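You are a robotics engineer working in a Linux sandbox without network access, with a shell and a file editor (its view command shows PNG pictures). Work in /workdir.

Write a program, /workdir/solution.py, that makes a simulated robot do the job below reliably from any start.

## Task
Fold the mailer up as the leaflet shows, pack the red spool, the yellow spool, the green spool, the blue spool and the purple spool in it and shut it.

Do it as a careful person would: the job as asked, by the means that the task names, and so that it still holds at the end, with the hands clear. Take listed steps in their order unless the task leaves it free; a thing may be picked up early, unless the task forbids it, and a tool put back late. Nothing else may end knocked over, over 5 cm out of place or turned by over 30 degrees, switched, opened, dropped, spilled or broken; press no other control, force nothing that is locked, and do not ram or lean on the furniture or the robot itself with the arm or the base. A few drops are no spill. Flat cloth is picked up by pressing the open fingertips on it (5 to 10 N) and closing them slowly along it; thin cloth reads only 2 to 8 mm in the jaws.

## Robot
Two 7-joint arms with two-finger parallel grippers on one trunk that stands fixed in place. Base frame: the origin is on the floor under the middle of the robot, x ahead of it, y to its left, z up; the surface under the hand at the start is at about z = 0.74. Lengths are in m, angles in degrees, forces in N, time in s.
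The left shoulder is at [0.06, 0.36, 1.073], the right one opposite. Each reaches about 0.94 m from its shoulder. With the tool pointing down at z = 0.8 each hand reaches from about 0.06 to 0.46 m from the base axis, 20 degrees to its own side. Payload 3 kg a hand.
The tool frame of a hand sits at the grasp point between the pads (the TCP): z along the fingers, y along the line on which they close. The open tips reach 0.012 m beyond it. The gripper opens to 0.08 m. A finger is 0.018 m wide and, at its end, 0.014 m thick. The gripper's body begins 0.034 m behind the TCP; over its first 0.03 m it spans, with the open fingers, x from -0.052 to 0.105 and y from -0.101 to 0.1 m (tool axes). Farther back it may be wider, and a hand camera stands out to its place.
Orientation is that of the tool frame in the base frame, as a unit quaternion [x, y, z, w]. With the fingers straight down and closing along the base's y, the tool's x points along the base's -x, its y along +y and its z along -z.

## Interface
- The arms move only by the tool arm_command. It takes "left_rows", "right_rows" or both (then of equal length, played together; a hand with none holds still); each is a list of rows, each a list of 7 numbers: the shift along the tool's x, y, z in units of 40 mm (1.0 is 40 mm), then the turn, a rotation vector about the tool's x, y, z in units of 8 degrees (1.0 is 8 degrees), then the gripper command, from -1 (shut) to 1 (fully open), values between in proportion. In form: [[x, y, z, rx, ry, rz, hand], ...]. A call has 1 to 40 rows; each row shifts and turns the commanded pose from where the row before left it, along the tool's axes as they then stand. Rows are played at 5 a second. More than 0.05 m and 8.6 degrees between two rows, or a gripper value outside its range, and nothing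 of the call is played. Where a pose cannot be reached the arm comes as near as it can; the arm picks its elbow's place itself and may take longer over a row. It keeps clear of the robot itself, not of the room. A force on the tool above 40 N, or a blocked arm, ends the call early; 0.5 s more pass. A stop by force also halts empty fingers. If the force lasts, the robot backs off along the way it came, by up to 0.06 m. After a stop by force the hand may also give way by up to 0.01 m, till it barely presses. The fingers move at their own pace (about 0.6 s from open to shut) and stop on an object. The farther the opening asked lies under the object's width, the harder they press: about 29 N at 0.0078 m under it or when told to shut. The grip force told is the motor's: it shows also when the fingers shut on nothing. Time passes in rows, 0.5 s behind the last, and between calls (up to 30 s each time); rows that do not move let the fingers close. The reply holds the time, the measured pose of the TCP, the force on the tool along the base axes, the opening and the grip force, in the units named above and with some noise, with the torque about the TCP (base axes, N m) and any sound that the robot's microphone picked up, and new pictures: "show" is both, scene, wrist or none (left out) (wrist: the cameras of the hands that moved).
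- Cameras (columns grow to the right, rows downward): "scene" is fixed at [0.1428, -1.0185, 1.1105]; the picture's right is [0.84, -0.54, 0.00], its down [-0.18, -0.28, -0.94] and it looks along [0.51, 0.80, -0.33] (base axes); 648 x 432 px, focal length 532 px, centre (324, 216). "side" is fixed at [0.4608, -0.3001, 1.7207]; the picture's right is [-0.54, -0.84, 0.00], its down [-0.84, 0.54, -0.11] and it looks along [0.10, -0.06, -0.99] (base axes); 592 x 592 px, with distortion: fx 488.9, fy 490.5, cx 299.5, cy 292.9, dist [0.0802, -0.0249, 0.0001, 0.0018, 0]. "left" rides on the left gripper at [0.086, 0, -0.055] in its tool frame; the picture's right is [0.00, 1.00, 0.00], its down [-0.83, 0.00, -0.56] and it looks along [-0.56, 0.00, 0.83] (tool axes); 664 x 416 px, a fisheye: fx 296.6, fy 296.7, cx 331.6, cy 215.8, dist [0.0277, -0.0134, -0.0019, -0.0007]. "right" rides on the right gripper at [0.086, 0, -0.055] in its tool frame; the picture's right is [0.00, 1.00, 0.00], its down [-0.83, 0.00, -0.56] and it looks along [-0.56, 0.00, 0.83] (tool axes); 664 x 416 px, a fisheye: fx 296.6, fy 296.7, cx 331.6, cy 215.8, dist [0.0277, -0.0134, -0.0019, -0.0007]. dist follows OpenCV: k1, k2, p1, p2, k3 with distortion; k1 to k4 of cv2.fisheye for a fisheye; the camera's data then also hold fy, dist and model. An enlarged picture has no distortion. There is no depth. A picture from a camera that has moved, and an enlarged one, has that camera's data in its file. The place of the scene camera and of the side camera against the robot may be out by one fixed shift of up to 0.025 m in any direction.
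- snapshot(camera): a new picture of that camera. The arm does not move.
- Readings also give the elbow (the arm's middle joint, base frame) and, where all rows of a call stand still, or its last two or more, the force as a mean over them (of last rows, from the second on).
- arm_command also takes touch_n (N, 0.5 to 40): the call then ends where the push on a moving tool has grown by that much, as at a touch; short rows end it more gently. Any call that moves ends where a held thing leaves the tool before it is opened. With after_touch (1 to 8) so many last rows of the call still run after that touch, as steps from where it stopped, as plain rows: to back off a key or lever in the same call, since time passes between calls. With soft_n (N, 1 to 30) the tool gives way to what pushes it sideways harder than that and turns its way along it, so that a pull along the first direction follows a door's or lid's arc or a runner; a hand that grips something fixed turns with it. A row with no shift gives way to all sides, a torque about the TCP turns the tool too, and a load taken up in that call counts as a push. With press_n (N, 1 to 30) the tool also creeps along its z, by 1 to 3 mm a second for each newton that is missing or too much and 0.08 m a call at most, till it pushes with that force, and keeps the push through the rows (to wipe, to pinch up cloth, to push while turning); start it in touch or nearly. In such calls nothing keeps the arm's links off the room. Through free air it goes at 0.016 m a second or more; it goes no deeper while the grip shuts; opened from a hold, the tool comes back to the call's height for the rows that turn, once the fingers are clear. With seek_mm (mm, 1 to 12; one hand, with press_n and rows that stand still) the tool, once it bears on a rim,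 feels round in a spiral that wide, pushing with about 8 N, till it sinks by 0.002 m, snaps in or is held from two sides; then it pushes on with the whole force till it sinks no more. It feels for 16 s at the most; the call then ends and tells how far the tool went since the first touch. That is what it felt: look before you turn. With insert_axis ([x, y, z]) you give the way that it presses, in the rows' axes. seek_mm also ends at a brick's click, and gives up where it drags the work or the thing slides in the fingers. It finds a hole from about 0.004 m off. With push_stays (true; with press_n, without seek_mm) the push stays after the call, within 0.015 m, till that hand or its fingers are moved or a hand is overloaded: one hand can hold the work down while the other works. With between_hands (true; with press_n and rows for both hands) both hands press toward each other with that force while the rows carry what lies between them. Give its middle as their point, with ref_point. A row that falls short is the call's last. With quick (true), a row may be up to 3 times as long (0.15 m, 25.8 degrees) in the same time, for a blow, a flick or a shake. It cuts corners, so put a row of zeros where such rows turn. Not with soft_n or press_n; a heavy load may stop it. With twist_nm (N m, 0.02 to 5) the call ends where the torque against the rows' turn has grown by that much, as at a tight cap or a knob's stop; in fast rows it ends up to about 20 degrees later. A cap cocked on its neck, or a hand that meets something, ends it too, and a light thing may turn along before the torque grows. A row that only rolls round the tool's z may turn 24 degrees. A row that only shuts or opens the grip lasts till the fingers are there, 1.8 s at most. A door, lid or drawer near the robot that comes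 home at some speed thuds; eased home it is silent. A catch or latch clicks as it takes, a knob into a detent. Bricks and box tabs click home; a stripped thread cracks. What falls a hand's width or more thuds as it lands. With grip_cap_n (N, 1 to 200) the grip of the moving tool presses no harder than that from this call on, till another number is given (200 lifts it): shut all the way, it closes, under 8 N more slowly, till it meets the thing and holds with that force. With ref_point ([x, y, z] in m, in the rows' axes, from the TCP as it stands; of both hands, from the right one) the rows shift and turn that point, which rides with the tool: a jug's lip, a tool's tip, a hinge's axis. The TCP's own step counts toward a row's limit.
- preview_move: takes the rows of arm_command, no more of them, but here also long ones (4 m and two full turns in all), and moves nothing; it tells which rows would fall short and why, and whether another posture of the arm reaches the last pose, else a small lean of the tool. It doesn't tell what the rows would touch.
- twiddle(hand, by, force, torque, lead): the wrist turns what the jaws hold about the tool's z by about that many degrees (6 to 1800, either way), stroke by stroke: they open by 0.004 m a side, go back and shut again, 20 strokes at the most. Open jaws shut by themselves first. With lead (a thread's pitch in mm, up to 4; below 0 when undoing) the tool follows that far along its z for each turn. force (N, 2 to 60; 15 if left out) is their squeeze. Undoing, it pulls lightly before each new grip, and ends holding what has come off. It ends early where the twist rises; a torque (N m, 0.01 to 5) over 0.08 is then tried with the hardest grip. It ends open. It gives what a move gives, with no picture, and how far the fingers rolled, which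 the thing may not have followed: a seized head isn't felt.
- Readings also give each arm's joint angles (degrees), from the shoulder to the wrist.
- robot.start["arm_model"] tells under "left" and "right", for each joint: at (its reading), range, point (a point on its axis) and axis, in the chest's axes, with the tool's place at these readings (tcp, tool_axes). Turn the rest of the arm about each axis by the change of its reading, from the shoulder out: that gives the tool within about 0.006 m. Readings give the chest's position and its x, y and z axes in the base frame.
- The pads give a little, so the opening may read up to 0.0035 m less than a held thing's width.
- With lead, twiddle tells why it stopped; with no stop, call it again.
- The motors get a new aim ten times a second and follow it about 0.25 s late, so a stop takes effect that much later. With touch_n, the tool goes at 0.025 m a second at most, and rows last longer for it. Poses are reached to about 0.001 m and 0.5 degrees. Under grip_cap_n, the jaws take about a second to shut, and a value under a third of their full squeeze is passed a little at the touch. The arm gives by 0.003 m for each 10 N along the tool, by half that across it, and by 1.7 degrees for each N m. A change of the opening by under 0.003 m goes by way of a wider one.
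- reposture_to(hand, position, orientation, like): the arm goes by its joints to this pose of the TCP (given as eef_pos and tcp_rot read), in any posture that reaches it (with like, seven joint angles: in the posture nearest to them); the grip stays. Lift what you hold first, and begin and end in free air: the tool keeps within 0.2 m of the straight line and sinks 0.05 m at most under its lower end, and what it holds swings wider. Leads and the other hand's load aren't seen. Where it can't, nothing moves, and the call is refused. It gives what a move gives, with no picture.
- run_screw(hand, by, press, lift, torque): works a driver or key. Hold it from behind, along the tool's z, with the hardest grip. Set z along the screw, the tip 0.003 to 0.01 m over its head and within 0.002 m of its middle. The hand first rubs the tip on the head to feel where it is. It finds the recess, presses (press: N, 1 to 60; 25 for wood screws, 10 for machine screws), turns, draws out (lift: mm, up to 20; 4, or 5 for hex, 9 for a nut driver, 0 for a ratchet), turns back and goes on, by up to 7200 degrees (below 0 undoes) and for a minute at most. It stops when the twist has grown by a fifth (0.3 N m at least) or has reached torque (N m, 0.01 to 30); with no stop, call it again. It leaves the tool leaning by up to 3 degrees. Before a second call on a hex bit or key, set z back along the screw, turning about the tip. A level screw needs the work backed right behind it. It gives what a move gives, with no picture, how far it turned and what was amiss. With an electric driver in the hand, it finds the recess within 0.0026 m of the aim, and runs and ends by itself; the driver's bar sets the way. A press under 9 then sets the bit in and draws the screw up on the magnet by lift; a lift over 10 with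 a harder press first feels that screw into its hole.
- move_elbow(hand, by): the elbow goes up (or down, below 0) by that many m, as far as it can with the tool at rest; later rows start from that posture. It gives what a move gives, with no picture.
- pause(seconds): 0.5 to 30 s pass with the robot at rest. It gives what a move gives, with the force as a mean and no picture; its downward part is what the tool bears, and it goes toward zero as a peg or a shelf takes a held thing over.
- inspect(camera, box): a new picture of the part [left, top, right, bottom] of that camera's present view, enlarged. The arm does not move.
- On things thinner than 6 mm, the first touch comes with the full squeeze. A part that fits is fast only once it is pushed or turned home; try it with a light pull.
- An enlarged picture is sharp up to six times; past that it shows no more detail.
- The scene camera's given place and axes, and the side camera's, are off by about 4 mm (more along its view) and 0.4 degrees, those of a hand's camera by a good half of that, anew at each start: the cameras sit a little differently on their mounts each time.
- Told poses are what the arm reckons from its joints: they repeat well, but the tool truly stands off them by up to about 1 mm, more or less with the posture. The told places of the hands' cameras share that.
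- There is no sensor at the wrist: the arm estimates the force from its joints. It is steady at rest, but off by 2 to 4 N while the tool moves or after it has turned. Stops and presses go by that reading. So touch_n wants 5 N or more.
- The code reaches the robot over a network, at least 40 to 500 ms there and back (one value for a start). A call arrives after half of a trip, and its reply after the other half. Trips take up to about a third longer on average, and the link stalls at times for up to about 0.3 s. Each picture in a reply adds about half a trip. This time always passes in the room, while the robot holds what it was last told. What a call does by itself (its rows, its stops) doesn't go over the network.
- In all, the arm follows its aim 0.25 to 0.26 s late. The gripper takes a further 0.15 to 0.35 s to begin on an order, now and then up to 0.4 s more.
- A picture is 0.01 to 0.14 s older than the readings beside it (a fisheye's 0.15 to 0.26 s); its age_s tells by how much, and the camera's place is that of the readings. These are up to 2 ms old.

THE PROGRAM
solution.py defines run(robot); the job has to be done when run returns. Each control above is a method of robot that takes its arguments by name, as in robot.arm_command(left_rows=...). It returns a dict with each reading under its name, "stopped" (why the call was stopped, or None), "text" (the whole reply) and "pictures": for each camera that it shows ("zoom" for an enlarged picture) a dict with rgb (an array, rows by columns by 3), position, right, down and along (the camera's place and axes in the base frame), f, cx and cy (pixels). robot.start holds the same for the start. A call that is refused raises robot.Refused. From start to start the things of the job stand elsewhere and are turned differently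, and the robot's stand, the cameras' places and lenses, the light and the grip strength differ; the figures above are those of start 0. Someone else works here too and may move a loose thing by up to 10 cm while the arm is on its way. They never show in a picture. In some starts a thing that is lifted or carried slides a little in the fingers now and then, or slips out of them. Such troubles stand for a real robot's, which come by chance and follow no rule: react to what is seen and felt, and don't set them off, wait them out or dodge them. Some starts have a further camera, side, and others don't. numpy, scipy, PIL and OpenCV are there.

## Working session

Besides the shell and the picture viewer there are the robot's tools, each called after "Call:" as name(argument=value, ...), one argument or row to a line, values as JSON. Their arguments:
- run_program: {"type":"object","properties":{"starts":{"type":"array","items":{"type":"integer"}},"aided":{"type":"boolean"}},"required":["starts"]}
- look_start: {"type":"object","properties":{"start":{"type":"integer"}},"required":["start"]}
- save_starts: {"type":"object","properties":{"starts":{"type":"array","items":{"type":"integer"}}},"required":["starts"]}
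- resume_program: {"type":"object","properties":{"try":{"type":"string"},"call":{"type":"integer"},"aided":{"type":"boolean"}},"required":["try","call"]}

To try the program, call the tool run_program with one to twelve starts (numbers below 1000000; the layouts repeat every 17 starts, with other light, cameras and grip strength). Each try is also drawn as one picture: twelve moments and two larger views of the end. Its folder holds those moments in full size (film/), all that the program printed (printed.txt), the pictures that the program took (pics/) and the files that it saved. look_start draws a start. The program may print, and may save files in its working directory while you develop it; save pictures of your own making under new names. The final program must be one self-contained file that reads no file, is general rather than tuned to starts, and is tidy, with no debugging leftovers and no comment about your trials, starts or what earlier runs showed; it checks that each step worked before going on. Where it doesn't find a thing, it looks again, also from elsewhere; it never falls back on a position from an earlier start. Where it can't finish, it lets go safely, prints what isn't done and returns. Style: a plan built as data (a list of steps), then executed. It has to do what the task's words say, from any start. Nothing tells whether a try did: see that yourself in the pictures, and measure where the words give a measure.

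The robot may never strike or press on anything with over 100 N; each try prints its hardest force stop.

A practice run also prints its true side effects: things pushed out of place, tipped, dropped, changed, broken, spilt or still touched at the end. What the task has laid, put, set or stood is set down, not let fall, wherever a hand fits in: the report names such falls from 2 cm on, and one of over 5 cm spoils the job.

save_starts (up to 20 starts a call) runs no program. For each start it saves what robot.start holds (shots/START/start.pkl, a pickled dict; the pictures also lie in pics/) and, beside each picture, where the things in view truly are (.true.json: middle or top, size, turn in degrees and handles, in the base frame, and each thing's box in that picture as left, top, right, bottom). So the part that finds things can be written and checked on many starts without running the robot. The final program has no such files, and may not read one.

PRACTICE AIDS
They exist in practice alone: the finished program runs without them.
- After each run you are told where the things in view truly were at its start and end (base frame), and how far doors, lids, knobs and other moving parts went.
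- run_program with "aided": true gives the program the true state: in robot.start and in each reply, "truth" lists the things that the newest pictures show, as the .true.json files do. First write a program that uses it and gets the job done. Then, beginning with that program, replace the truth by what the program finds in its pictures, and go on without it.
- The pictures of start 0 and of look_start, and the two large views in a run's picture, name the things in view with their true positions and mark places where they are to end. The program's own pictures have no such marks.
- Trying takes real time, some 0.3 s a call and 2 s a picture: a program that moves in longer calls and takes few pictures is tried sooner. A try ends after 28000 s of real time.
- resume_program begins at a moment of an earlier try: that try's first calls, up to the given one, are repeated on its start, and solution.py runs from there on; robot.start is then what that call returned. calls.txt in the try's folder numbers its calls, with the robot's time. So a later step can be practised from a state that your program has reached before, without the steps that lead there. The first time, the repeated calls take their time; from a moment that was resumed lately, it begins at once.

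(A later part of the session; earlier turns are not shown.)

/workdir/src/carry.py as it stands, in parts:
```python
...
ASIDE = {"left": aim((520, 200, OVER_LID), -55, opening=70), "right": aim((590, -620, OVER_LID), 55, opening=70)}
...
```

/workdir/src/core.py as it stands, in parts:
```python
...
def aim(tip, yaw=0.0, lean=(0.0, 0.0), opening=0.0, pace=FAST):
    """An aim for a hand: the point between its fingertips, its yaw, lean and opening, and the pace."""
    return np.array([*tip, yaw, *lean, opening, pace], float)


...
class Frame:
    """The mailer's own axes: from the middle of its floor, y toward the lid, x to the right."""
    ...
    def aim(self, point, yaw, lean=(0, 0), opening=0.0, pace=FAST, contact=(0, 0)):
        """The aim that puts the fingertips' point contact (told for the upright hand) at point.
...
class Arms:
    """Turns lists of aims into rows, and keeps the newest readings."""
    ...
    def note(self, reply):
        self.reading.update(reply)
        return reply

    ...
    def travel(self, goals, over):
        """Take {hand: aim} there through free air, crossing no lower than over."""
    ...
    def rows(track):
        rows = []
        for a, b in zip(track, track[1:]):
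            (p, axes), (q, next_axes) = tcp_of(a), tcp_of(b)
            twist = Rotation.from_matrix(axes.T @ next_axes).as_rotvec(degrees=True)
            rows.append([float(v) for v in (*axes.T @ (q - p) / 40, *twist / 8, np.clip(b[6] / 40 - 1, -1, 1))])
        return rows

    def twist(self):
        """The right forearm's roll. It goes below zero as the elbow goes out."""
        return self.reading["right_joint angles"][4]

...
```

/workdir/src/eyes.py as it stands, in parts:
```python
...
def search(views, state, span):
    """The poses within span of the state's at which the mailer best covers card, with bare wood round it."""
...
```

Call:
run_program(
  starts=[20,26,31],
  aided=true,
)

```text
start 20: the program ran to its end; ended at 321 s after 170 calls; force stops 0; side effects: none; picture: runs/047_start20/film.png
truly, at the start (base frame, m): mailer middle [0.465, -0.346, 0.741], turned -106.0 degrees; red spool middle [0.54, -0.533, 0.751], turned -97.0 degrees; mailer inside top [0.467, -0.346, 0.743], turned -106.0 degrees; yellow spool middle [0.314, -0.585, 0.751], turned -159.0 degrees; green spool middle [0.464, -0.546, 0.751], turned -172.0 degrees; blue spool middle [0.618, -0.138, 0.751], turned 69.0 degrees; purple spool middle [0.477, -0.128, 0.751], turned -146.0 degrees; mailer right side middle [0.433, -0.456, 0.741], turned to 0.0 degrees (shut 90.0, open 0.0); mailer right back ear middle [0.519, -0.48, 0.741], turned to 0.0 degrees (shut 90.0, open 0.0); mailer right front ear middle [0.345, -0.43, 0.741], turned to -0.0 degrees (shut 90.0, open 0.0); mailer left front ear middle [0.409, -0.211, 0.741], turned to -0.0 degrees (shut 90.0, open 0.0); mailer left side middle [0.497, -0.236, 0.741], turned to 0.0 degrees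 (shut 90.0, open 0.0); mailer right lid wing middle [0.605, -0.494, 0.741], turned to 0.0 degrees (shut 90.0, open 0.0); mailer back wall middle [0.551, -0.371, 0.741], turned to -0.0 degrees (shut 90.0, open 0.0); mailer front wall middle [0.379, -0.321, 0.741], turned to -0.0 degrees (shut 90.0, open 0.0); mailer wall top middle [0.355, -0.314, 0.741], turned to -0.0 degrees (shut 90.0, open 0.0)
truly, at the end (base frame, m): mailer middle [0.465, -0.292, 0.742], turned -87.0 degrees; red spool middle [0.54, -0.552, 0.751], turned -98.0 degrees; mailer inside top [0.466, -0.291, 0.743], turned -87.0 degrees; yellow spool middle [0.314, -0.585, 0.751], turned -159.0 degrees; green spool middle [0.464, -0.56, 0.751], turned -172.0 degrees; blue spool middle [0.616, -0.071, 0.751], turned 69.0 degrees; purple spool middle [0.504, -0.079, 0.751], turned -146.0 degrees; folded blue t-shirt middle [0.686, 0.116, 0.77], turned -89.0 degrees; folded yellow t-shirt middle [0.691, 0.122, 0.75], turned -91.0 degrees; mailer right lid wing middle [0.646, -0.385, 0.742], turned to 0.3 degrees (shut 90.0, open 0.0); mailer right side middle [0.47, -0.387, 0.764], turned to 79.8 degrees (shut 90.0, open 0.0); mailer right back ear middle [0.532, -0.358, 0.768], turned to 88.8 degrees (shut 90.0, open 0.0); mailer right front ear middle [0.392, -0.367, 0.768], turned to 60.7 degrees (shut 90.0, open 0.0); mailer back wall middle [0.554, -0.287, 0.742], turned to -0.0 degrees (shut 90.0, open 0.0); mailer lid middle [0.638, -0.282, 0.742], turned to 0.1 degrees (shut 90.0, open 0.0); mailer lid flap middle [0.717, -0.277, 0.742], turned to -0.0 degrees (shut 90.0, open 0.0)
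truly, parts that move: mailer right side turns from 90 (shut) to 0 (open) degrees: 0 at the start, -0.1 to 138.1 on the way, 79.8 at the end; mailer right back ear turns from 90 (shut) to 0 (open) degrees: 0 at the start, -7.6 to 159.4 on the way, 88.8 at the end; mailer right front ear turns from 90 (shut) to 0 (open) degrees: -0 at the start, -7.6 to 115.4 on the way, 60.7 at the end; mailer left front ear turns from 90 (shut) to 0 (open) degrees: -0 at the start, -6.8 to 113.2 on the way, 59.4 at the end; mailer left side turns from 90 (shut) to 0 (open) degrees: 0 at the start, -0.2 to 137.7 on the way, 78.1 at the end; mailer right lid wing turns from 90 (shut) to 0 (open) degrees: 0 at the start, 0 to 0.3 on the way, 0.3 at the end; mailer back wall turns from 90 (shut) to 0 (open) degrees: -0 at the start, -0.2 to 0.3 on the way, -0 at the end; mailer front wall turns from 90 (shut) to 0 (open) degrees: -0 at the start, -0 to 4.8 on the way, 4.8 at the end

start 26: the program ran to its end; ended at 399 s after 183 calls; force stops 1, the hardest at 43 N; side effects: none; picture: runs/047_start26/film.png
truly, at the start (base frame, m): mailer middle [0.538, -0.371, 0.741], turned -69.0 degrees; red spool middle [0.544, -0.568, 0.751], turned -3.0 degrees; mailer inside top [0.539, -0.371, 0.743], turned -69.0 degrees; yellow spool middle [0.657, -0.544, 0.751], turned -110.0 degrees; green spool middle [0.42, -0.554, 0.751], turned 93.0 degrees; blue spool middle [0.515, -0.116, 0.751], turned 23.0 degrees; purple spool middle [0.619, -0.074, 0.751], turned -94.0 degrees; mailer inner wall middle [0.406, -0.421, 0.741], turned to 0.0 degrees (shut 90.0, open 0.0); mailer wall top middle [0.43, -0.412, 0.741], turned to -0.0 degrees (shut 90.0, open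 0.0); mailer front wall middle [0.454, -0.403, 0.741], turned to -0.0 degrees (shut 90.0, open 0.0); mailer right front ear middle [0.492, -0.51, 0.741], turned to -0.0 degrees (shut 90.0, open 0.0); mailer right side middle [0.578, -0.478, 0.741], turned to 0.0 degrees (shut 90.0, open 0.0); mailer left front ear middle [0.412, -0.297, 0.741], turned to -0.0 degrees (shut 90.0, open 0.0); mailer left side middle [0.497, -0.264, 0.741], turned to 0.0 degrees (shut 90.0, open 0.0); mailer back wall middle [0.621, -0.34, 0.741], turned to -0.0 degrees (shut 90.0, open 0.0); mailer right back ear middle [0.661, -0.447, 0.741], turned to 0.0 degrees (shut 90.0, open 0.0)
truly, at the end (base frame, m): mailer middle [0.508, -0.217, 0.741], turned -83.0 degrees; red spool middle [0.544, -0.568, 0.751], turned -3.0 degrees; mailer inside top [0.51, -0.217, 0.743], turned -83.0 degrees; yellow spool middle [0.657, -0.544, 0.751], turned -110.0 degrees; green spool middle [0.42, -0.554, 0.751], turned 93.0 degrees; blue spool middle [0.521, 0.016, 0.751], turned 23.0 degrees; purple spool middle [0.608, 0.025, 0.751], turned -94.0 degrees; folded blue t-shirt middle [0.786, 0.116, 0.77], turned -89.0 degrees; folded yellow t-shirt middle [0.791, 0.122, 0.75], turned -91.0 degrees; mailer left lid wing middle [0.625, -0.114, 0.831], turned to 89.8 degrees (shut 90.0, open 0.0); mailer right lid wing middle [0.647, -0.284, 0.831], turned to 99.6 degrees (shut 90.0, open 0.0); mailer right side middle [0.52, -0.308, 0.764], turned to 88.9 degrees (shut 90.0, open 0.0); mailer left side middle [0.496, -0.126, 0.764], turned to 88.9 degrees (shut 90.0, open 0.0); mailer right back ear middle [0.58, -0.275, 0.764], turned to 89.5 degrees (shut 90.0, open 0.0); mailer left back ear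 middle [0.563, -0.143, 0.764], turned to 89.2 degrees (shut 90.0, open 0.0); dobby lag middle [0.285, -0.77, 0.747], turned -180.0 degrees
truly, parts that move: mailer inner wall turns from 90 (shut) to 0 (open) degrees: 0 at the start, -1.3 to 108.2 on the way, 93.9 at the end; mailer wall top turns from 90 (shut) to 0 (open) degrees: -0 at the start, -0.9 to 97.9 on the way, 85.1 at the end; mailer front wall turns from 90 (shut) to 0 (open) degrees: -0 at the start, -0 to 90.6 on the way, 89.4 at the end; mailer right front ear turns from 90 (shut) to 0 (open) degrees: -0 at the start, -8.5 to 113.4 on the way, 89.6 at the end; mailer right side turns from 90 (shut) to 0 (open) degrees: 0 at the start, -0.2 to 138.5 on the way, 88.9 at the end; mailer left front ear turns from 90 (shut) to 0 (open) degrees: -0 at the start, -8.6 to 112.5 on the way, 89.6 at the end; mailer left side turns from 90 (shut) to 0 (open) degrees: 0 at the start, -0.2 to 138.6 on the way, 88.9 at the end; mailer back wall turns from 90 (shut) to 0 (open) degrees: -0 at the start, -0.3 to 43.4 on the way, 42 at the end

start 31: the program ran to its end; ended at 298 s after 141 calls; force stops 0; side effects: none; picture: runs/047_start31/film.png
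truly, at the start (base frame, m): mailer middle [0.518, -0.468, 0.741], turned -58.0 degrees; red spool middle [0.35, -0.667, 0.751], turned 98.0 degrees; mailer inside top [0.519, -0.467, 0.743], turned -58.0 degrees; yellow spool middle [0.599, -0.631, 0.751], turned -66.0 degrees; green spool middle [0.665, -0.657, 0.751], turned -23.0 degrees; blue spool middle [0.525, -0.258, 0.751], turned 160.0 degrees; purple spool middle [0.599, -0.19, 0.751], turned 155.0 degrees; folded blue t-shirt middle [0.736, -0.034, 0.77], turned -89.0 degrees; folded yellow t-shirt middle [0.741, -0.028, 0.75], turned -91.0 degrees; mailer wall top middle [0.42, -0.529, 0.741], turned to -0.0 degrees (shut 90.0, open 0.0); mailer inner wall middle [0.399, -0.543, 0.741], turned to 0.0 degrees (shut 90.0, open 0.0); mailer front wall middle [0.442, -0.515, 0.741], turned to -0.0 degrees (shut 90.0, open 0.0); mailer left front ear middle [0.379, -0.42, 0.741], turned to -0.0 degrees (shut 90.0, open 0.0); mailer right front ear middle [0.501, -0.613, 0.741], turned to -0.0 degrees (shut 90.0, open 0.0); mailer left side middle [0.457, -0.371, 0.741], turned to 0.0 degrees (shut 90.0, open 0.0); mailer right side middle [0.578, -0.564, 0.741], turned to 0.0 degrees (shut 90.0, open 0.0)
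truly, at the end (base frame, m): mailer middle [0.515, -0.302, 0.742], turned -86.0 degrees; red spool middle [0.35, -0.667, 0.751], turned 98.0 degrees; mailer inside top [0.516, -0.302, 0.743], turned -86.0 degrees; yellow spool middle [0.599, -0.631, 0.751], turned -66.0 degrees; green spool middle [0.665, -0.657, 0.751], turned -23.0 degrees; blue spool middle [0.504, -0.083, 0.751], turned 161.0 degrees; purple spool middle [0.579, -0.075, 0.751], turned 154.0 degrees; mailer right side middle [0.521, -0.398, 0.764], turned to 78.6 degrees (shut 90.0, open 0.0); mailer right back ear middle [0.582, -0.369, 0.769], turned to 89.9 degrees (shut 90.0, open 0.0); mailer right lid wing middle [0.697, -0.394, 0.742], turned to 0.2 degrees (shut 90.0, open 0.0); mailer right front ear middle [0.438, -0.382, 0.768], turned to 49.2 degrees (shut 90.0, open 0.0); folded blue t-shirt middle [0.736, -0.034, 0.77], turned -89.0 degrees; folded yellow t-shirt middle [0.741, -0.028, 0.75], turned -91.0 degrees; mailer back wall middle [0.604, -0.296, 0.742], turned to 0.1 degrees (shut 90.0, open 0.0); leaflet middle [0.909, -0.411, 0.873], turned -95.0 degrees; mailer lid middle [0.688, -0.291, 0.742], turned to -0.1 degrees (shut 90.0, open 0.0)
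truly, parts that move: mailer wall top turns from 90 (shut) to 0 (open) degrees: -0 at the start, -0.9 to 20.5 on the way, 7.4 at the end; mailer inner wall turns from 90 (shut) to 0 (open) degrees: 0 at the start, -0.5 to 13 on the way, 1 at the end; mailer front wall turns from 90 (shut) to 0 (open) degrees: -0 at the start, -0 to 19.8 on the way, 6.1 at the end; mailer left front ear turns from 90 (shut) to 0 (open) degrees: -0 at the start, -6.8 to 112.6 on the way, 59.5 at the end; mailer right front ear turns from 90 (shut) to 0 (open) degrees: -0 at the start, -6.4 to 113.8 on the way, 49.2 at the end; mailer left side turns from 90 (shut) to 0 (open) degrees: 0 at the start, -0.1 to 137.7 on the way, 79.5 at the end; mailer right side turns from 90 (shut) to 0 (open) degrees: 0 at the start, -0.2 to 137.5 on the way, 78.6 at the end; mailer back wall turns from 90 (shut) to 0 (open) degrees: -0 at the start, -0.2 to 0.3 on the way, 0.1 at the end
```

```bash
cd /workdir; ./tr 047 2 6
```

```text
== 047_start20
 .112 214s 464,-292,4 fw3 wt6 lfe60 rs80 rfe61 t0 | [-20 -190 64] F[-2 -2 -3] o0 j-7 | [67 33 3] F[2 2 25] o0 j-74
 look113 l 0.90 err [1 1.9 -0.3] 465,-290,4 fw-2 wt13 ls79 lfe60 rs80 rfe61
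TROUBLE Couldn't lift the front wall: the front wall lies flat [('lift_front', 659), ('require', 1066)]
 TEXT left hand : row 1 (row 1: the arm would meet the robot's body; short by 0.01 m and 0.0 degrees)
 .136 260s 465,-291,3 fw5 wt13 rs80 t0 | [-5 -225 59] F[-1 -3 -1] o50 j-27 | [66 100 5] F[2 -7 22] o0 j-63
TROUBLE Couldn't roll the inner wall over: a pose is out of reach [('roll_front', 678), ('go', 184), ('move', 161), ('play', 179)]
== 047_start26
 .98 190s 504,-200,8 fw3 lfe59 rs80 rfe60 t0 | [-19 -192 64] F[-0 -3 -1] o0 j-8 | [68 33 3] F[-1 -2 19] o0 j-69
 look99 l 0.90 err [-0.3 -0.1 -0.2] 504,-200,8 fw2 wt6 ls79 lfe59 rs77 rfe60
TROUBLE Couldn't lift the front wall: the front wall lies flat [('lift_front', 659), ('require', 1066)]
 TEXT right hand : row 33 (row 33: the arm is stretched; short by 0.005 m and 8.0 degrees)
 .159 342s 509,-210,11 bw43 l8 lw156 rw100 t0 | [-75 149 97] F[-3 -1 2] o10 j59 | [50 208 176] F[-1 1 2] o44 j3
TROUBLE Couldn't fold the wings and the flap in: a pose is out of reach [('fold_wings_and_flap', 792), ('go', 184), ('move', 161), ('play', 173), ('move', 161), ('play', 179)]
== 047_start31
 TEXT left hand : row 17 (row 17: the arm would meet the other arm; short by 0.005 m and 0.0 degrees)
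 .103 217s 483,-301,7 fw17 wt12 iw10 lfe60 rs80 rfe60 t0 | [-17 -162 44] F[0 -8 -4] o0 j-13 | [68 35 4] F[6 2 18] o0 j-71
TROUBLE Couldn't lift the front wall: a pose is out of reach [('lift_front', 654), ('go', 184), ('move', 161), ('play', 179)]
 TEXT left hand : row 18 (row 18: the arm would meet the other arm; short by 0.005 m and 0.0 degrees)
 .120 253s 486,-300,7 fw20 wt12 iw11 lfe60 rs80 rfe60 t0 | [-20 -159 47] F[-1 -6 -5] o0 j-17 | [67 33 3] F[7 -0 21] o0 j-71
TROUBLE Couldn't lift the front wall: a pose is out of reach [('lift_front', 654), ('go', 184), ('move', 161), ('play', 179)]
```

```bash
cd /workdir && cat > x2.py <<'E'
def scan(A,h,aims):
    tr=[A.aim[h]]+list(aims); r=A.robot.preview_move(**{h+'_rows':A.rows(tr)}); t=r['text']
    m=re.search(r'row (\d+)',t)
    return (int(m[1])-1 if m else None),t
def run(robot):
    global VERBOSE,log; VERBOSE=False; L=log; log=lambda *a:None
    A=Arms(robot); first=True
    for fr in (Frame(483,-300,7),Frame(500,-200,8)):
      L('spot',fr.pose)
      for x,y,lean in ((76,33,0),(75,100,12)):
        A.travel({'right':ASIDE['right']},60); A.note(robot.move_elbow(hand='right',by=.1))
        at=lambda z,l:fr.aim((x,y,z),90,(l,0),contact=(9,0))
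        A.travel({'right':at(30,12),'left':fr.aim((-80,-150,65),-90)},65)
        for by in (0,-.035,-.04):
            if by: A.note(robot.move_elbow(hand='right',by=by))
            A.travel({'right':at(8,lean)},0); out=[]
            for yy,z in ((-225,20),(-182,0),(-160,45),(-125,80),(-85,76),(-52,7)):
                xs=np.arange(-80,61,5); i,t=scan(A,'left',[fr.aim((v,yy,z),-90,opening=50) for v in xs])
                if first and i is not None: L(t[:400]); first=False
                out.append('ok' if i is None else f"{xs[i]}{'A' if 'other arm' in t[:200] else 'B' if 'body' in t[:200] else '?'}")
            L(x,y,round(A.twist()),*out)
E
./mk x2.py; ./lg 047_start26 | sed -n '/roll the inner/,/take the hands/p' | grep -v '^ look' | cut -c1-125 | sed 's/ t0 / /' | sed -n '5,48p'
```

```text
 .121 235s 505,-199,7 fw5 wt15 rs79 | [-5 -224 65] F[1 -4 1] o50 j-10 | [66 101 4] F[-2 -7 18] o0 j-61
 .123 242s 506,-200,7 fw68 wt72 iw8 bw4 lfe87 rfe85 t4 | [-7 -86 75] F[0 -6 0] o50 j-8 | [66 101 4] F[-1 -4 17] o0 j-61
 STOP stopped in row 16 (left hand): the force on the tool passed its limit at 43 N (the readings are from after the stop); t
 .126 246s 510,-200,7 wt74 iw19 lfe94 rs86 rfe94 | [-4 -57 50] F[-1 -3 3] o34 j-9 | [66 98 5] F[-1 -2 4] o0 j-61
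 .127 249s 509,-200,8 wt98 iw55 | [-8 -54 9] F[-1 -1 5] o32 j-9 | [68 98 4] F[2 1 20] o0 j-60
 .128 251s 507,-200,8 wt72 iw108 | [-7 -63 7] F[1 3 3] o9 j-9 | [67 99 4] F[-1 -4 22] o0 j-60
 .129 253s 507,-200,8 wt75 iw104 | [-8 -65 64] F[0 -2 1] o30 j-8 | [67 99 4] F[-1 -3 21] o0 j-60
## seat the tabs 129 253
 .130 255s 507,-200,8 wt76 iw103 | [-2 -64 64] F[-1 -4 -0] o0 j-8 | [67 99 4] F[-1 -3 21] o0 j-60
 TEXT heard: click, click
 .132 257s 507,-200,8 wt84 iw95 | [0 -61 48] F[-9 -7 20] o0 j-9 | [67 99 4] F[-1 -2 20] o0 j-60
 .133 258s 507,-200,8 wt85 iw94 | [0 -62 65] F[-0 -4 -1] o0 j-9 | [67 99 4] F[-1 -3 21] o0 j-60
## raise the back wall and the lid 133 258
 .134 260s 506,-200,8 wt85 iw94 | [-39 -62 70] F[-0 -3 -0] o34 j-9 | [119 245 45] F[-3 -2 1] o0 j-36
 .136 262s 506,-200,8 wt85 iw94 | [-41 -64 8] F[-0 -3 -0] o34 j-10 | [119 244 45] F[-3 -2 1] o0 j-36
 .137 266s 503,-200,8 wt86 iw95 t16 | [-39 -61 7] F[2 -4 -1] o9 j-24 | [119 247 45] F[-2 -2 1] o0 j-36
 .138 268s 503,-197,10 wt86 iw95 bw50 rw-3 t16 | [-40 -61 6] F[-2 -7 -1] o9 j-24 | [76 244 48] F[0 2 1] o0 j-37
 .139 271s 509,-197,11 wt86 iw95 bw34 l12 t2 | [-40 -64 5] F[-8 -6 21] o10 j-10 | [78 221 89] F[-1 -0 -1] o0 j-37
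 .140 275s 503,-203,7 wt86 iw95 bw92 l22 t2 | [-40 -63 3] F[-4 -10 15] o9 j-12 | [65 27 168] F[5 11 11] o0 j-39
 .141 278s 503,-202,7 wt86 iw95 bw92 l22 t2 | [-39 -63 3] F[-5 -12 18] o9 j-12 | [65 27 167] F[5 10 9] o0 j-39
 .142 282s 505,-201,8 wt86 iw95 bw92 | [-39 -63 3] F[-3 -8 16] o9 j-10 | [176 207 122] F[-3 -1 1] o0 j-34
 .143 285s 505,-199,8 wt85 iw94 bw92 | [-39 -62 71] F[-1 -3 -0] o34 j-8 | [178 207 122] F[-3 -1 1] o0 j-34
 .144 288s 505,-199,8 bw43 l8 | [-169 71 215] F[0 -2 0] o60 j0 | [170 71 215] F[-1 -1 -0] o60 j-39
## fold the wings and the flap in 146 288
 .147 293s 505,-199,8 bw43 l8 | [-113 150 95] F[-3 -3 -1] o3 j58 | [113 150 95] F[-3 -1 0] o2 j-14
 .148 298s 504,-199,8 bw43 l8 rw111 | [-112 151 95] F[-4 -1 -0] o3 j58 | [78 132 110] F[-2 -0 2] o2 j-52
 .149 301s 504,-199,8 bw43 l8 rw111 | [-113 151 95] F[-3 -1 1] o3 j58 | [78 132 110] F[-2 0 3] o2 j-52
 .150 310s 504,-198,8 bw42 l9 rw118 | [-113 151 95] F[-5 -2 2] o3 j58 | [79 143 101] F[-1 -2 2] o34 j-13
 .151 312s 504,-199,8 bw42 l8 rw161 | [-113 151 95] F[-5 -1 0] o3 j58 | [72 148 97] F[-2 -2 1] o9 j-13
 STOP stopped in row 3 (right hand): the held thing left the tool; the commanded pose is now the measured one
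 .152 313s 504,-200,8 bw42 l8 lw5 rw162 t1 | [-114 149 96] F[-2 -0 1] o3 j60 | [72 148 97] F[-4 -1 0] o9 j-13
 .153 318s 505,-200,8 bw43 l8 lw112 rw163 | [-79 132 110] F[-2 2 1] o3 j16 | [71 148 97] F[-1 -1 1] o8 j-13
 .154 321s 504,-199,8 bw43 l8 lw112 rw163 | [-78 132 110] F[-3 1 -1] o2 j16 | [72 148 97] F[-1 -0 0] o8 j-13
 .155 330s 505,-198,6 bw42 l8 lw116 rw165 | [-82 140 101] F[-7 -2 2] o34 j60 | [68 150 97] F[-1 -1 0] o8 j-13
 STOP stopped in row 6 (left hand): the held thing left the tool; the commanded pose is now the measured one
 .156 332s 504,-200,7 bw43 l8 lw152 rw166 | [-75 147 97] F[-5 -3 2] o13 j59 | [68 150 98] F[-3 -0 -0] o8 j-13
 .157 333s 505,-201,7 bw43 l8 lw158 rw166 | [-76 147 96] F[-4 -2 2] o10 j59 | [67 149 98] F[-2 0 0] o8 j-13
 STOP stopped in row 5 (left hand): the held thing left the tool; the commanded pose is now the measured one
 .158 335s 505,-207,10 bw41 l8 lw158 rw122 t1 | [-73 151 98] F[-3 -2 1] o10 j59 | [69 142 101] F[-4 -2 1] o35 j-13
 TEXT right hand out of reach, approached as far as the arm can: row 33 (row 33: the arm is stretched; short by 0.005 m and 8
 .159 342s 509,-210,11 bw43 l8 lw156 rw100 | [-75 149 97] F[-3 -1 2] o10 j59 | [50 208 176] F[-1 1 2] o44 j3
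TROUBLE Couldn't fold the wings and the flap in: a pose is out of reach [('fold_wings_and_flap', 792), ('go', 184), ('move', 
 TEXT right hand out of reach, approached as far as the arm can: row 4 (row 4: the arm is stretched; short by 0.01 m and 0.0 
 .160 344s 509,-210,11 bw43 l8 lw156 rw100 | [-75 149 97] F[-3 -1 1] o10 j59 | [52 208 177] F[-1 1 2] o9 j3
```

Call:
run_program(
  starts=[26],
  aided=true,
)

```text
start 26: the program ran to its end; ended at 69 s after 104 calls; force stops 0; side effects: none; picture: runs/048_start26/film.png
truly, at the start (base frame, m): mailer middle [0.538, -0.371, 0.741], turned -69.0 degrees; red spool middle [0.544, -0.568, 0.751], turned -3.0 degrees; mailer inside top [0.539, -0.371, 0.743], turned -69.0 degrees; yellow spool middle [0.657, -0.544, 0.751], turned -110.0 degrees; green spool middle [0.42, -0.554, 0.751], turned 93.0 degrees; blue spool middle [0.515, -0.116, 0.751], turned 23.0 degrees; purple spool middle [0.619, -0.074, 0.751], turned -94.0 degrees; mailer inner wall middle [0.406, -0.421, 0.741], turned to 0.0 degrees (shut 90.0, open 0.0); mailer wall top middle [0.43, -0.412, 0.741], turned to -0.0 degrees (shut 90.0, open 0.0); mailer front wall middle [0.454, -0.403, 0.741], turned to -0.0 degrees (shut 90.0, open 0.0); mailer right front ear middle [0.492, -0.51, 0.741], turned to -0.0 degrees (shut 90.0, open 0.0); mailer right side middle [0.578, -0.478, 0.741], turned to 0.0 degrees (shut 90.0, open 0.0); mailer left front ear middle [0.412, -0.297, 0.741], turned to -0.0 degrees (shut 90.0, open 0.0); mailer left side middle [0.497, -0.264, 0.741], turned to 0.0 degrees (shut 90.0, open 0.0); mailer back wall middle [0.621, -0.34, 0.741], turned to -0.0 degrees (shut 90.0, open 0.0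); mailer right back ear middle [0.661, -0.447, 0.741], turned to 0.0 degrees (shut 90.0, open 0.0)
truly, at the end (base frame, m): mailer middle [0.538, -0.371, 0.741], turned -69.0 degrees; red spool middle [0.544, -0.568, 0.751], turned -3.0 degrees; mailer inside top [0.539, -0.371, 0.743], turned -69.0 degrees; yellow spool middle [0.657, -0.544, 0.751], turned -110.0 degrees; green spool middle [0.42, -0.554, 0.751], turned 93.0 degrees; blue spool middle [0.515, -0.116, 0.751], turned 23.0 degrees; purple spool middle [0.619, -0.074, 0.751], turned -94.0 degrees; mailer left back ear middle [0.581, -0.233, 0.741], turned to 0.0 degrees (shut 90.0, open 0.0); mailer left lid wing middle [0.666, -0.212, 0.741], turned to 0.0 degrees (shut 90.0, open 0.0); mailer back wall middle [0.621, -0.34, 0.741], turned to -0.0 degrees (shut 90.0, open 0.0); mailer lid middle [0.7, -0.31, 0.741], turned to -0.0 degrees (shut 90.0, open 0.0); mailer left side middle [0.497, -0.264, 0.741], turned to 0.0 degrees (shut 90.0, open 0.0); mailer lid flap middle [0.774, -0.282, 0.741], turned to 0.0 degrees (shut 90.0, open 0.0); mailer left front ear middle [0.412, -0.297, 0.741], turned to -0.0 degrees (shut 90.0, open 0.0); mailer right back ear middle [0.661, -0.447, 0.741], turned to 0.0 degrees (shut 90.0, open 0.0); mailer right lid wing middle [0.739, -0.406, 0.741], turned to 0.0 degrees (shut 90.0, open 0.0)
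truly, parts that move: mailer inner wall turns from 90 (shut) to 0 (open) degrees: 0 at the start, 0 to 0 on the way, 0 at the end; mailer wall top turns from 90 (shut) to 0 (open) degrees: -0 at the start, -0 to -0 on the way, -0 at the end; mailer front wall turns from 90 (shut) to 0 (open) degrees: -0 at the start, -0 to -0 on the way, -0 at the end; mailer right front ear turns from 90 (shut) to 0 (open) degrees: -0 at the start, -0 to -0 on the way, -0 at the end; mailer right side turns from 90 (shut) to 0 (open) degrees: 0 at the start, 0 to 0 on the way, 0 at the end; mailer left front ear turns from 90 (shut) to 0 (open) degrees: -0 at the start, -0 to -0 on the way, -0 at the end; mailer left side turns from 90 (shut) to 0 (open) degrees: 0 at the start, 0 to 0 on the way, 0 at the end; mailer back wall turns from 90 (shut) to 0 (open) degrees: -0 at the start, -0 to -0 on the way, -0 at the end
```

```bash
cd /workdir && ./lg 048 | cut -c1-400
```

```text
spot [483 -300 7]
left hand would fall short: row 14, 15, 16, 17, 18, 19, 20, 21, 22, 23, 24, 25, 26, 27, 28, 29 (row 14: the arm would meet the robot's body; short by 0.004 m and 0.0 degrees; another posture of the arm reaches the last pose)
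76 33 23 -15B ok -5A -80A -80A -80A
76 33 60 -15B ok ok -80A -80A -80A
76 33 67 -15B ok ok -80A -80A -80A
75 100 19 -20B ok ok ok -10A 15A
75 100 -29 -20B ok ok -10A -35A -30A
75 100 -52 -20B ok ok 5A -10A -10A
spot [500 -200 8]
76 33 -32 ok ok -35A -50A -60A -55A
76 33 -60 ok 55A 0A -20A -25A -20A
76 33 -73 ok ok 15A -5A -10A -10A
75 100 -36 ok ok ok 0A -10A -10A
75 100 -52 ok ok ok 15A 5A 0A
75 100 -64 ok ok ok 25A 15A 10A
```

```bash
cd /workdir && cat mk && wc -l src/*.py && cat src/core.py
```

```text
#!/bin/sh
cd /workdir; cat src/core.py src/model.py src/eyes.py src/fold.py src/carry.py src/plan.py src/dev.py $1 > solution.py; python3 -c "exec(open('solution.py').read())"
  196 src/carry.py
  222 src/core.py
   76 src/dev.py
  200 src/eyes.py
  301 src/fold.py
  126 src/model.py
  171 src/plan.py
 1292 total
"""Fold a flat mailer into a box, pack five spools in it and shut it.

Lengths are in mm and angles in degrees. Heights are told from the table.
"""
import re
from collections import namedtuple
from contextlib import suppress

import cv2
import numpy as np
from scipy.spatial.transform import Rotation

HANDS = ("left", "right")
OTHER = {"left": "right", "right": "left"}
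SIDE = {"left": -1, "right": 1}
SHOULDER = {"left": (60, 360), "right": (60, -360)}
NEAREST, FARTHEST = 316, 783          # reach from a shoulder with the fingers down
TABLE_Z = 740.0
TIP = 12.0                            # the fingertips stand this far beyond the TCP
FINGER_HALF = 9.0                     # half a finger's width
FINGER = 14.5                         # a finger's thickness at its end
FAST, BRISK, EASY, SLOW, CREEP = 40.0, 22.0, 12.0, 4.5, 1.6    # mm a row
ACROSS, UP = np.array([1.0, 0, 0]), np.array([0, 0, 1.0])


class Trouble(Exception):
    """A step could not be done."""


# ---------------------------------------------------------------- geometry

def cos(a):
    return np.cos(np.radians(a))


def sin(a):
    return np.sin(np.radians(a))


def wrap(a):
    return (a + 180) % 360 - 180


def unit(vectors):
    return vectors / np.maximum(np.linalg.norm(vectors, axis=-1, keepdims=True), 1e-9)


def apart(p, q):
    """Distance along the table."""
    return np.hypot(p[0] - q[0], p[1] - q[1])


def turn(vector):
    return cv2.Rodrigues(np.radians(np.array(vector, float)))[0]


def tool_axes(yaw, lean):
    """Fingers down, turned by yaw from 'camera toward the robot', the wrist leaning along lean."""
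    return turn([-lean[1], lean[0], 0]) @ turn(yaw * UP) @ np.diag([-1.0, 1.0, -1.0])


def aim(tip, yaw=0.0, lean=(0.0, 0.0), opening=0.0, pace=FAST):
    """An aim for a hand: the point between its fingertips, its yaw, lean and opening, and the pace."""
    return np.array([*tip, yaw, *lean, opening, pace], float)


def aim_along(tip, axes, near_yaw, opening, pace=FAST):
    """The aim with these tool axes; of its equal yaws, the one nearest to near_yaw."""
    back = -axes[:, 2]
    lean = unit(back[:2]) * np.degrees(np.arctan2(np.hypot(*back[:2]), back[2]))
    x = turn([lean[1], -lean[0], 0]) @ axes[:, 0]
    yaw = near_yaw + wrap(np.degrees(np.arctan2(-x[1], -x[0])) - near_yaw)
    return aim(tip, yaw, lean, opening, pace)


def changed(a, z=None, opening=None, pace=None):
    a = a.copy()
    for index, value in ((2, z), (6, opening), (7, pace)):
        if value is not None:
            a[index] = value
    return a


def tcp_of(a):
    axes = tool_axes(a[3], a[4:6])
    return a[:3] - TIP * axes[:, 2], axes


def reaches(hand, point):
    distance = apart(point, SHOULDER[hand])
    return (NEAREST < distance) & (distance < FARTHEST)


class Frame:
    """The mailer's own axes: from the middle of its floor, y toward the lid, x to the right."""

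    def __init__(self, x, y, heading):
        self.pose = np.array([x, y, heading], float)
        self.heading = heading
        self.origin = np.array([x, y, 0.0])
        self.axes = turn((heading - 90) * UP)

    def to_base(self, points):
        return self.origin + np.asarray(points, float) @ self.axes.T

    def from_base(self, points):
        return (points - self.origin) @ self.axes

    def aim(self, point, yaw, lean=(0, 0), opening=0.0, pace=FAST, contact=(0, 0)):
        """The aim that puts the fingertips' point contact (told for the upright hand) at point.

        The hand's camera stands toward the mailer's front at yaw 0, and to its right at yaw 90.
        """
        lean = self.axes[:2, :2] @ lean
        offset = turn([-lean[1], lean[0], 0]) @ self.axes @ [*contact, 0]
        return aim(self.to_base(point) - offset, self.heading + yaw, lean, opening, pace)


# ---------------------------------------------------------------- the arms

class Arms:
    """Turns lists of aims into rows, and keeps the newest readings."""

    def __init__(self, robot):
        self.robot = robot
        self.reading = dict(robot.start)
        self.aim = {hand: aim([0, 0, 0], 55 * SIDE[hand], opening=self.opening(hand)) for hand in HANDS}
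        self.trim(*HANDS)

    def note(self, reply):
        self.reading.update(reply)
        return reply

    def opening(self, hand):
        return 1000 * self.reading[hand + "_opening"]

    def force(self, hand):
        return np.array(self.reading[hand + "_wrist_force"])

    def measured(self, hand):
        """Where the hand is, as an aim."""
        axes = Rotation.from_quat(self.reading[hand + "_tcp_rot"]).as_matrix()
        tip = 1000 * np.array(self.reading[hand + "_eef_pos"]) + TIP * axes[:, 2] - TABLE_Z * UP
        return aim_along(tip, axes, self.aim[hand][3], self.aim[hand][6])

    def trim(self, *hands):
        """In free air: take the measured pose as the commanded one, which cancels drift."""
        for hand in hands:
            self.aim[hand] = self.measured(hand)

    def move(self, paths, patience=2):
        """Play {hand: [aim, ...]} together."""
        tracks = {hand: [self.aim[hand]] for hand in paths}
        for i in range(max(map(len, paths.values()), default=0)):
            goals = {hand: path[min(i, len(path) - 1)] for hand, path in paths.items()}
            count = max(self.row_count(tracks[hand][-1], goals[hand]) for hand in paths)
            for hand in paths:
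                between = np.linspace(tracks[hand][-1], goals[hand], count + 1)[1:]
                tracks[hand] += [changed(a, opening=goals[hand][6]) for a in between]
        for first in range(0, max(map(len, tracks.values()), default=0) - 1, 40):
            self.play({hand: track[first:first + 41] for hand, track in tracks.items()}, patience)

    def play(self, tracks, patience):
        """One call. A fingertip that jars on the table stops it, so after a stop it is taken up again, gently."""
        aims = dict(self.aim)
        reply = self.note(self.robot.arm_command(**{hand + "_rows": self.rows(track) for hand, track in tracks.items()}))
        if reply["stopped"]:
            self.trim(*HANDS)
            row = re.search(r"row (\d+)", reply["stopped"])
            rest = {hand: [aims[hand]] for hand in HANDS if hand not in tracks}
            if patience and row:
                rest.update({hand: track[max(int(row[1]) - 2, 0):] for hand, track in tracks.items()})
            self.move({hand: [changed(path[0], pace=SLOW), *(changed(a, pace=FAST) for a in path[1:])]
                       for hand, path in rest.items()}, max(patience - 1, 0))
            if not (patience and row):
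                raise Trouble(reply["stopped"])
        elif "out of reach" in reply["text"]:
            self.trim(*tracks)
            raise Trouble("a pose is out of reach")
        else:
            self.aim.update({hand: changed(track[-1], pace=FAST) for hand, track in tracks.items()})

    def go(self, hand, *aims):
        self.move({hand: aims})

    def travel(self, goals, over):
        """Take {hand: aim} there through free air, crossing no lower than over."""
        paths = {}
        for hand, goal in goals.items():
            now = self.aim[hand]
            paths[hand] = [changed(now, z=max(over, now[2])), changed(goal, z=max(over, goal[2]), pace=FAST), goal]
        self.move(paths)
        self.trim(*goals)

    @staticmethod
    def row_count(a, b):
        rows = max(1, np.linalg.norm(b[:3] - a[:3]) / b[7], np.linalg.norm(b[3:6] - a[3:6]) / 7.6)
        return int(np.ceil(rows - 1e-6))

    @staticmethod
    def rows(track):
        rows = []
        for a, b in zip(track, track[1:]):
            (p, axes), (q, next_axes) = tcp_of(a), tcp_of(b)
            twist = Rotation.from_matrix(axes.T @ next_axes).as_rotvec(degrees=True)
            rows.append([float(v) for v in (*axes.T @ (q - p) / 40, *twist / 8, np.clip(b[6] / 40 - 1, -1, 1))])
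        return rows

    def twist(self):
        """The right forearm's roll. It goes below zero as the elbow goes out."""
        return self.reading["right_joint angles"][4]

    def feel_table(self, aims):
        """Take {hand: aim} down till the fingertips touch the table, and tell at what height each hand finds it."""
        self.travel({hand: changed(a, z=4, pace=BRISK) for hand, a in aims.items()}, 0)
        self.move({hand: [changed(a, z=-2.2, pace=CREEP)] for hand, a in aims.items()})
        levels = {hand: self.measured(hand)[2] for hand in aims}
        return {hand: level if level > -1.4 else 0.3 for hand, level in levels.items()}    # else it is past the edge

    def wait(self, seconds):
        self.note(self.robot.pause(seconds=seconds))
```

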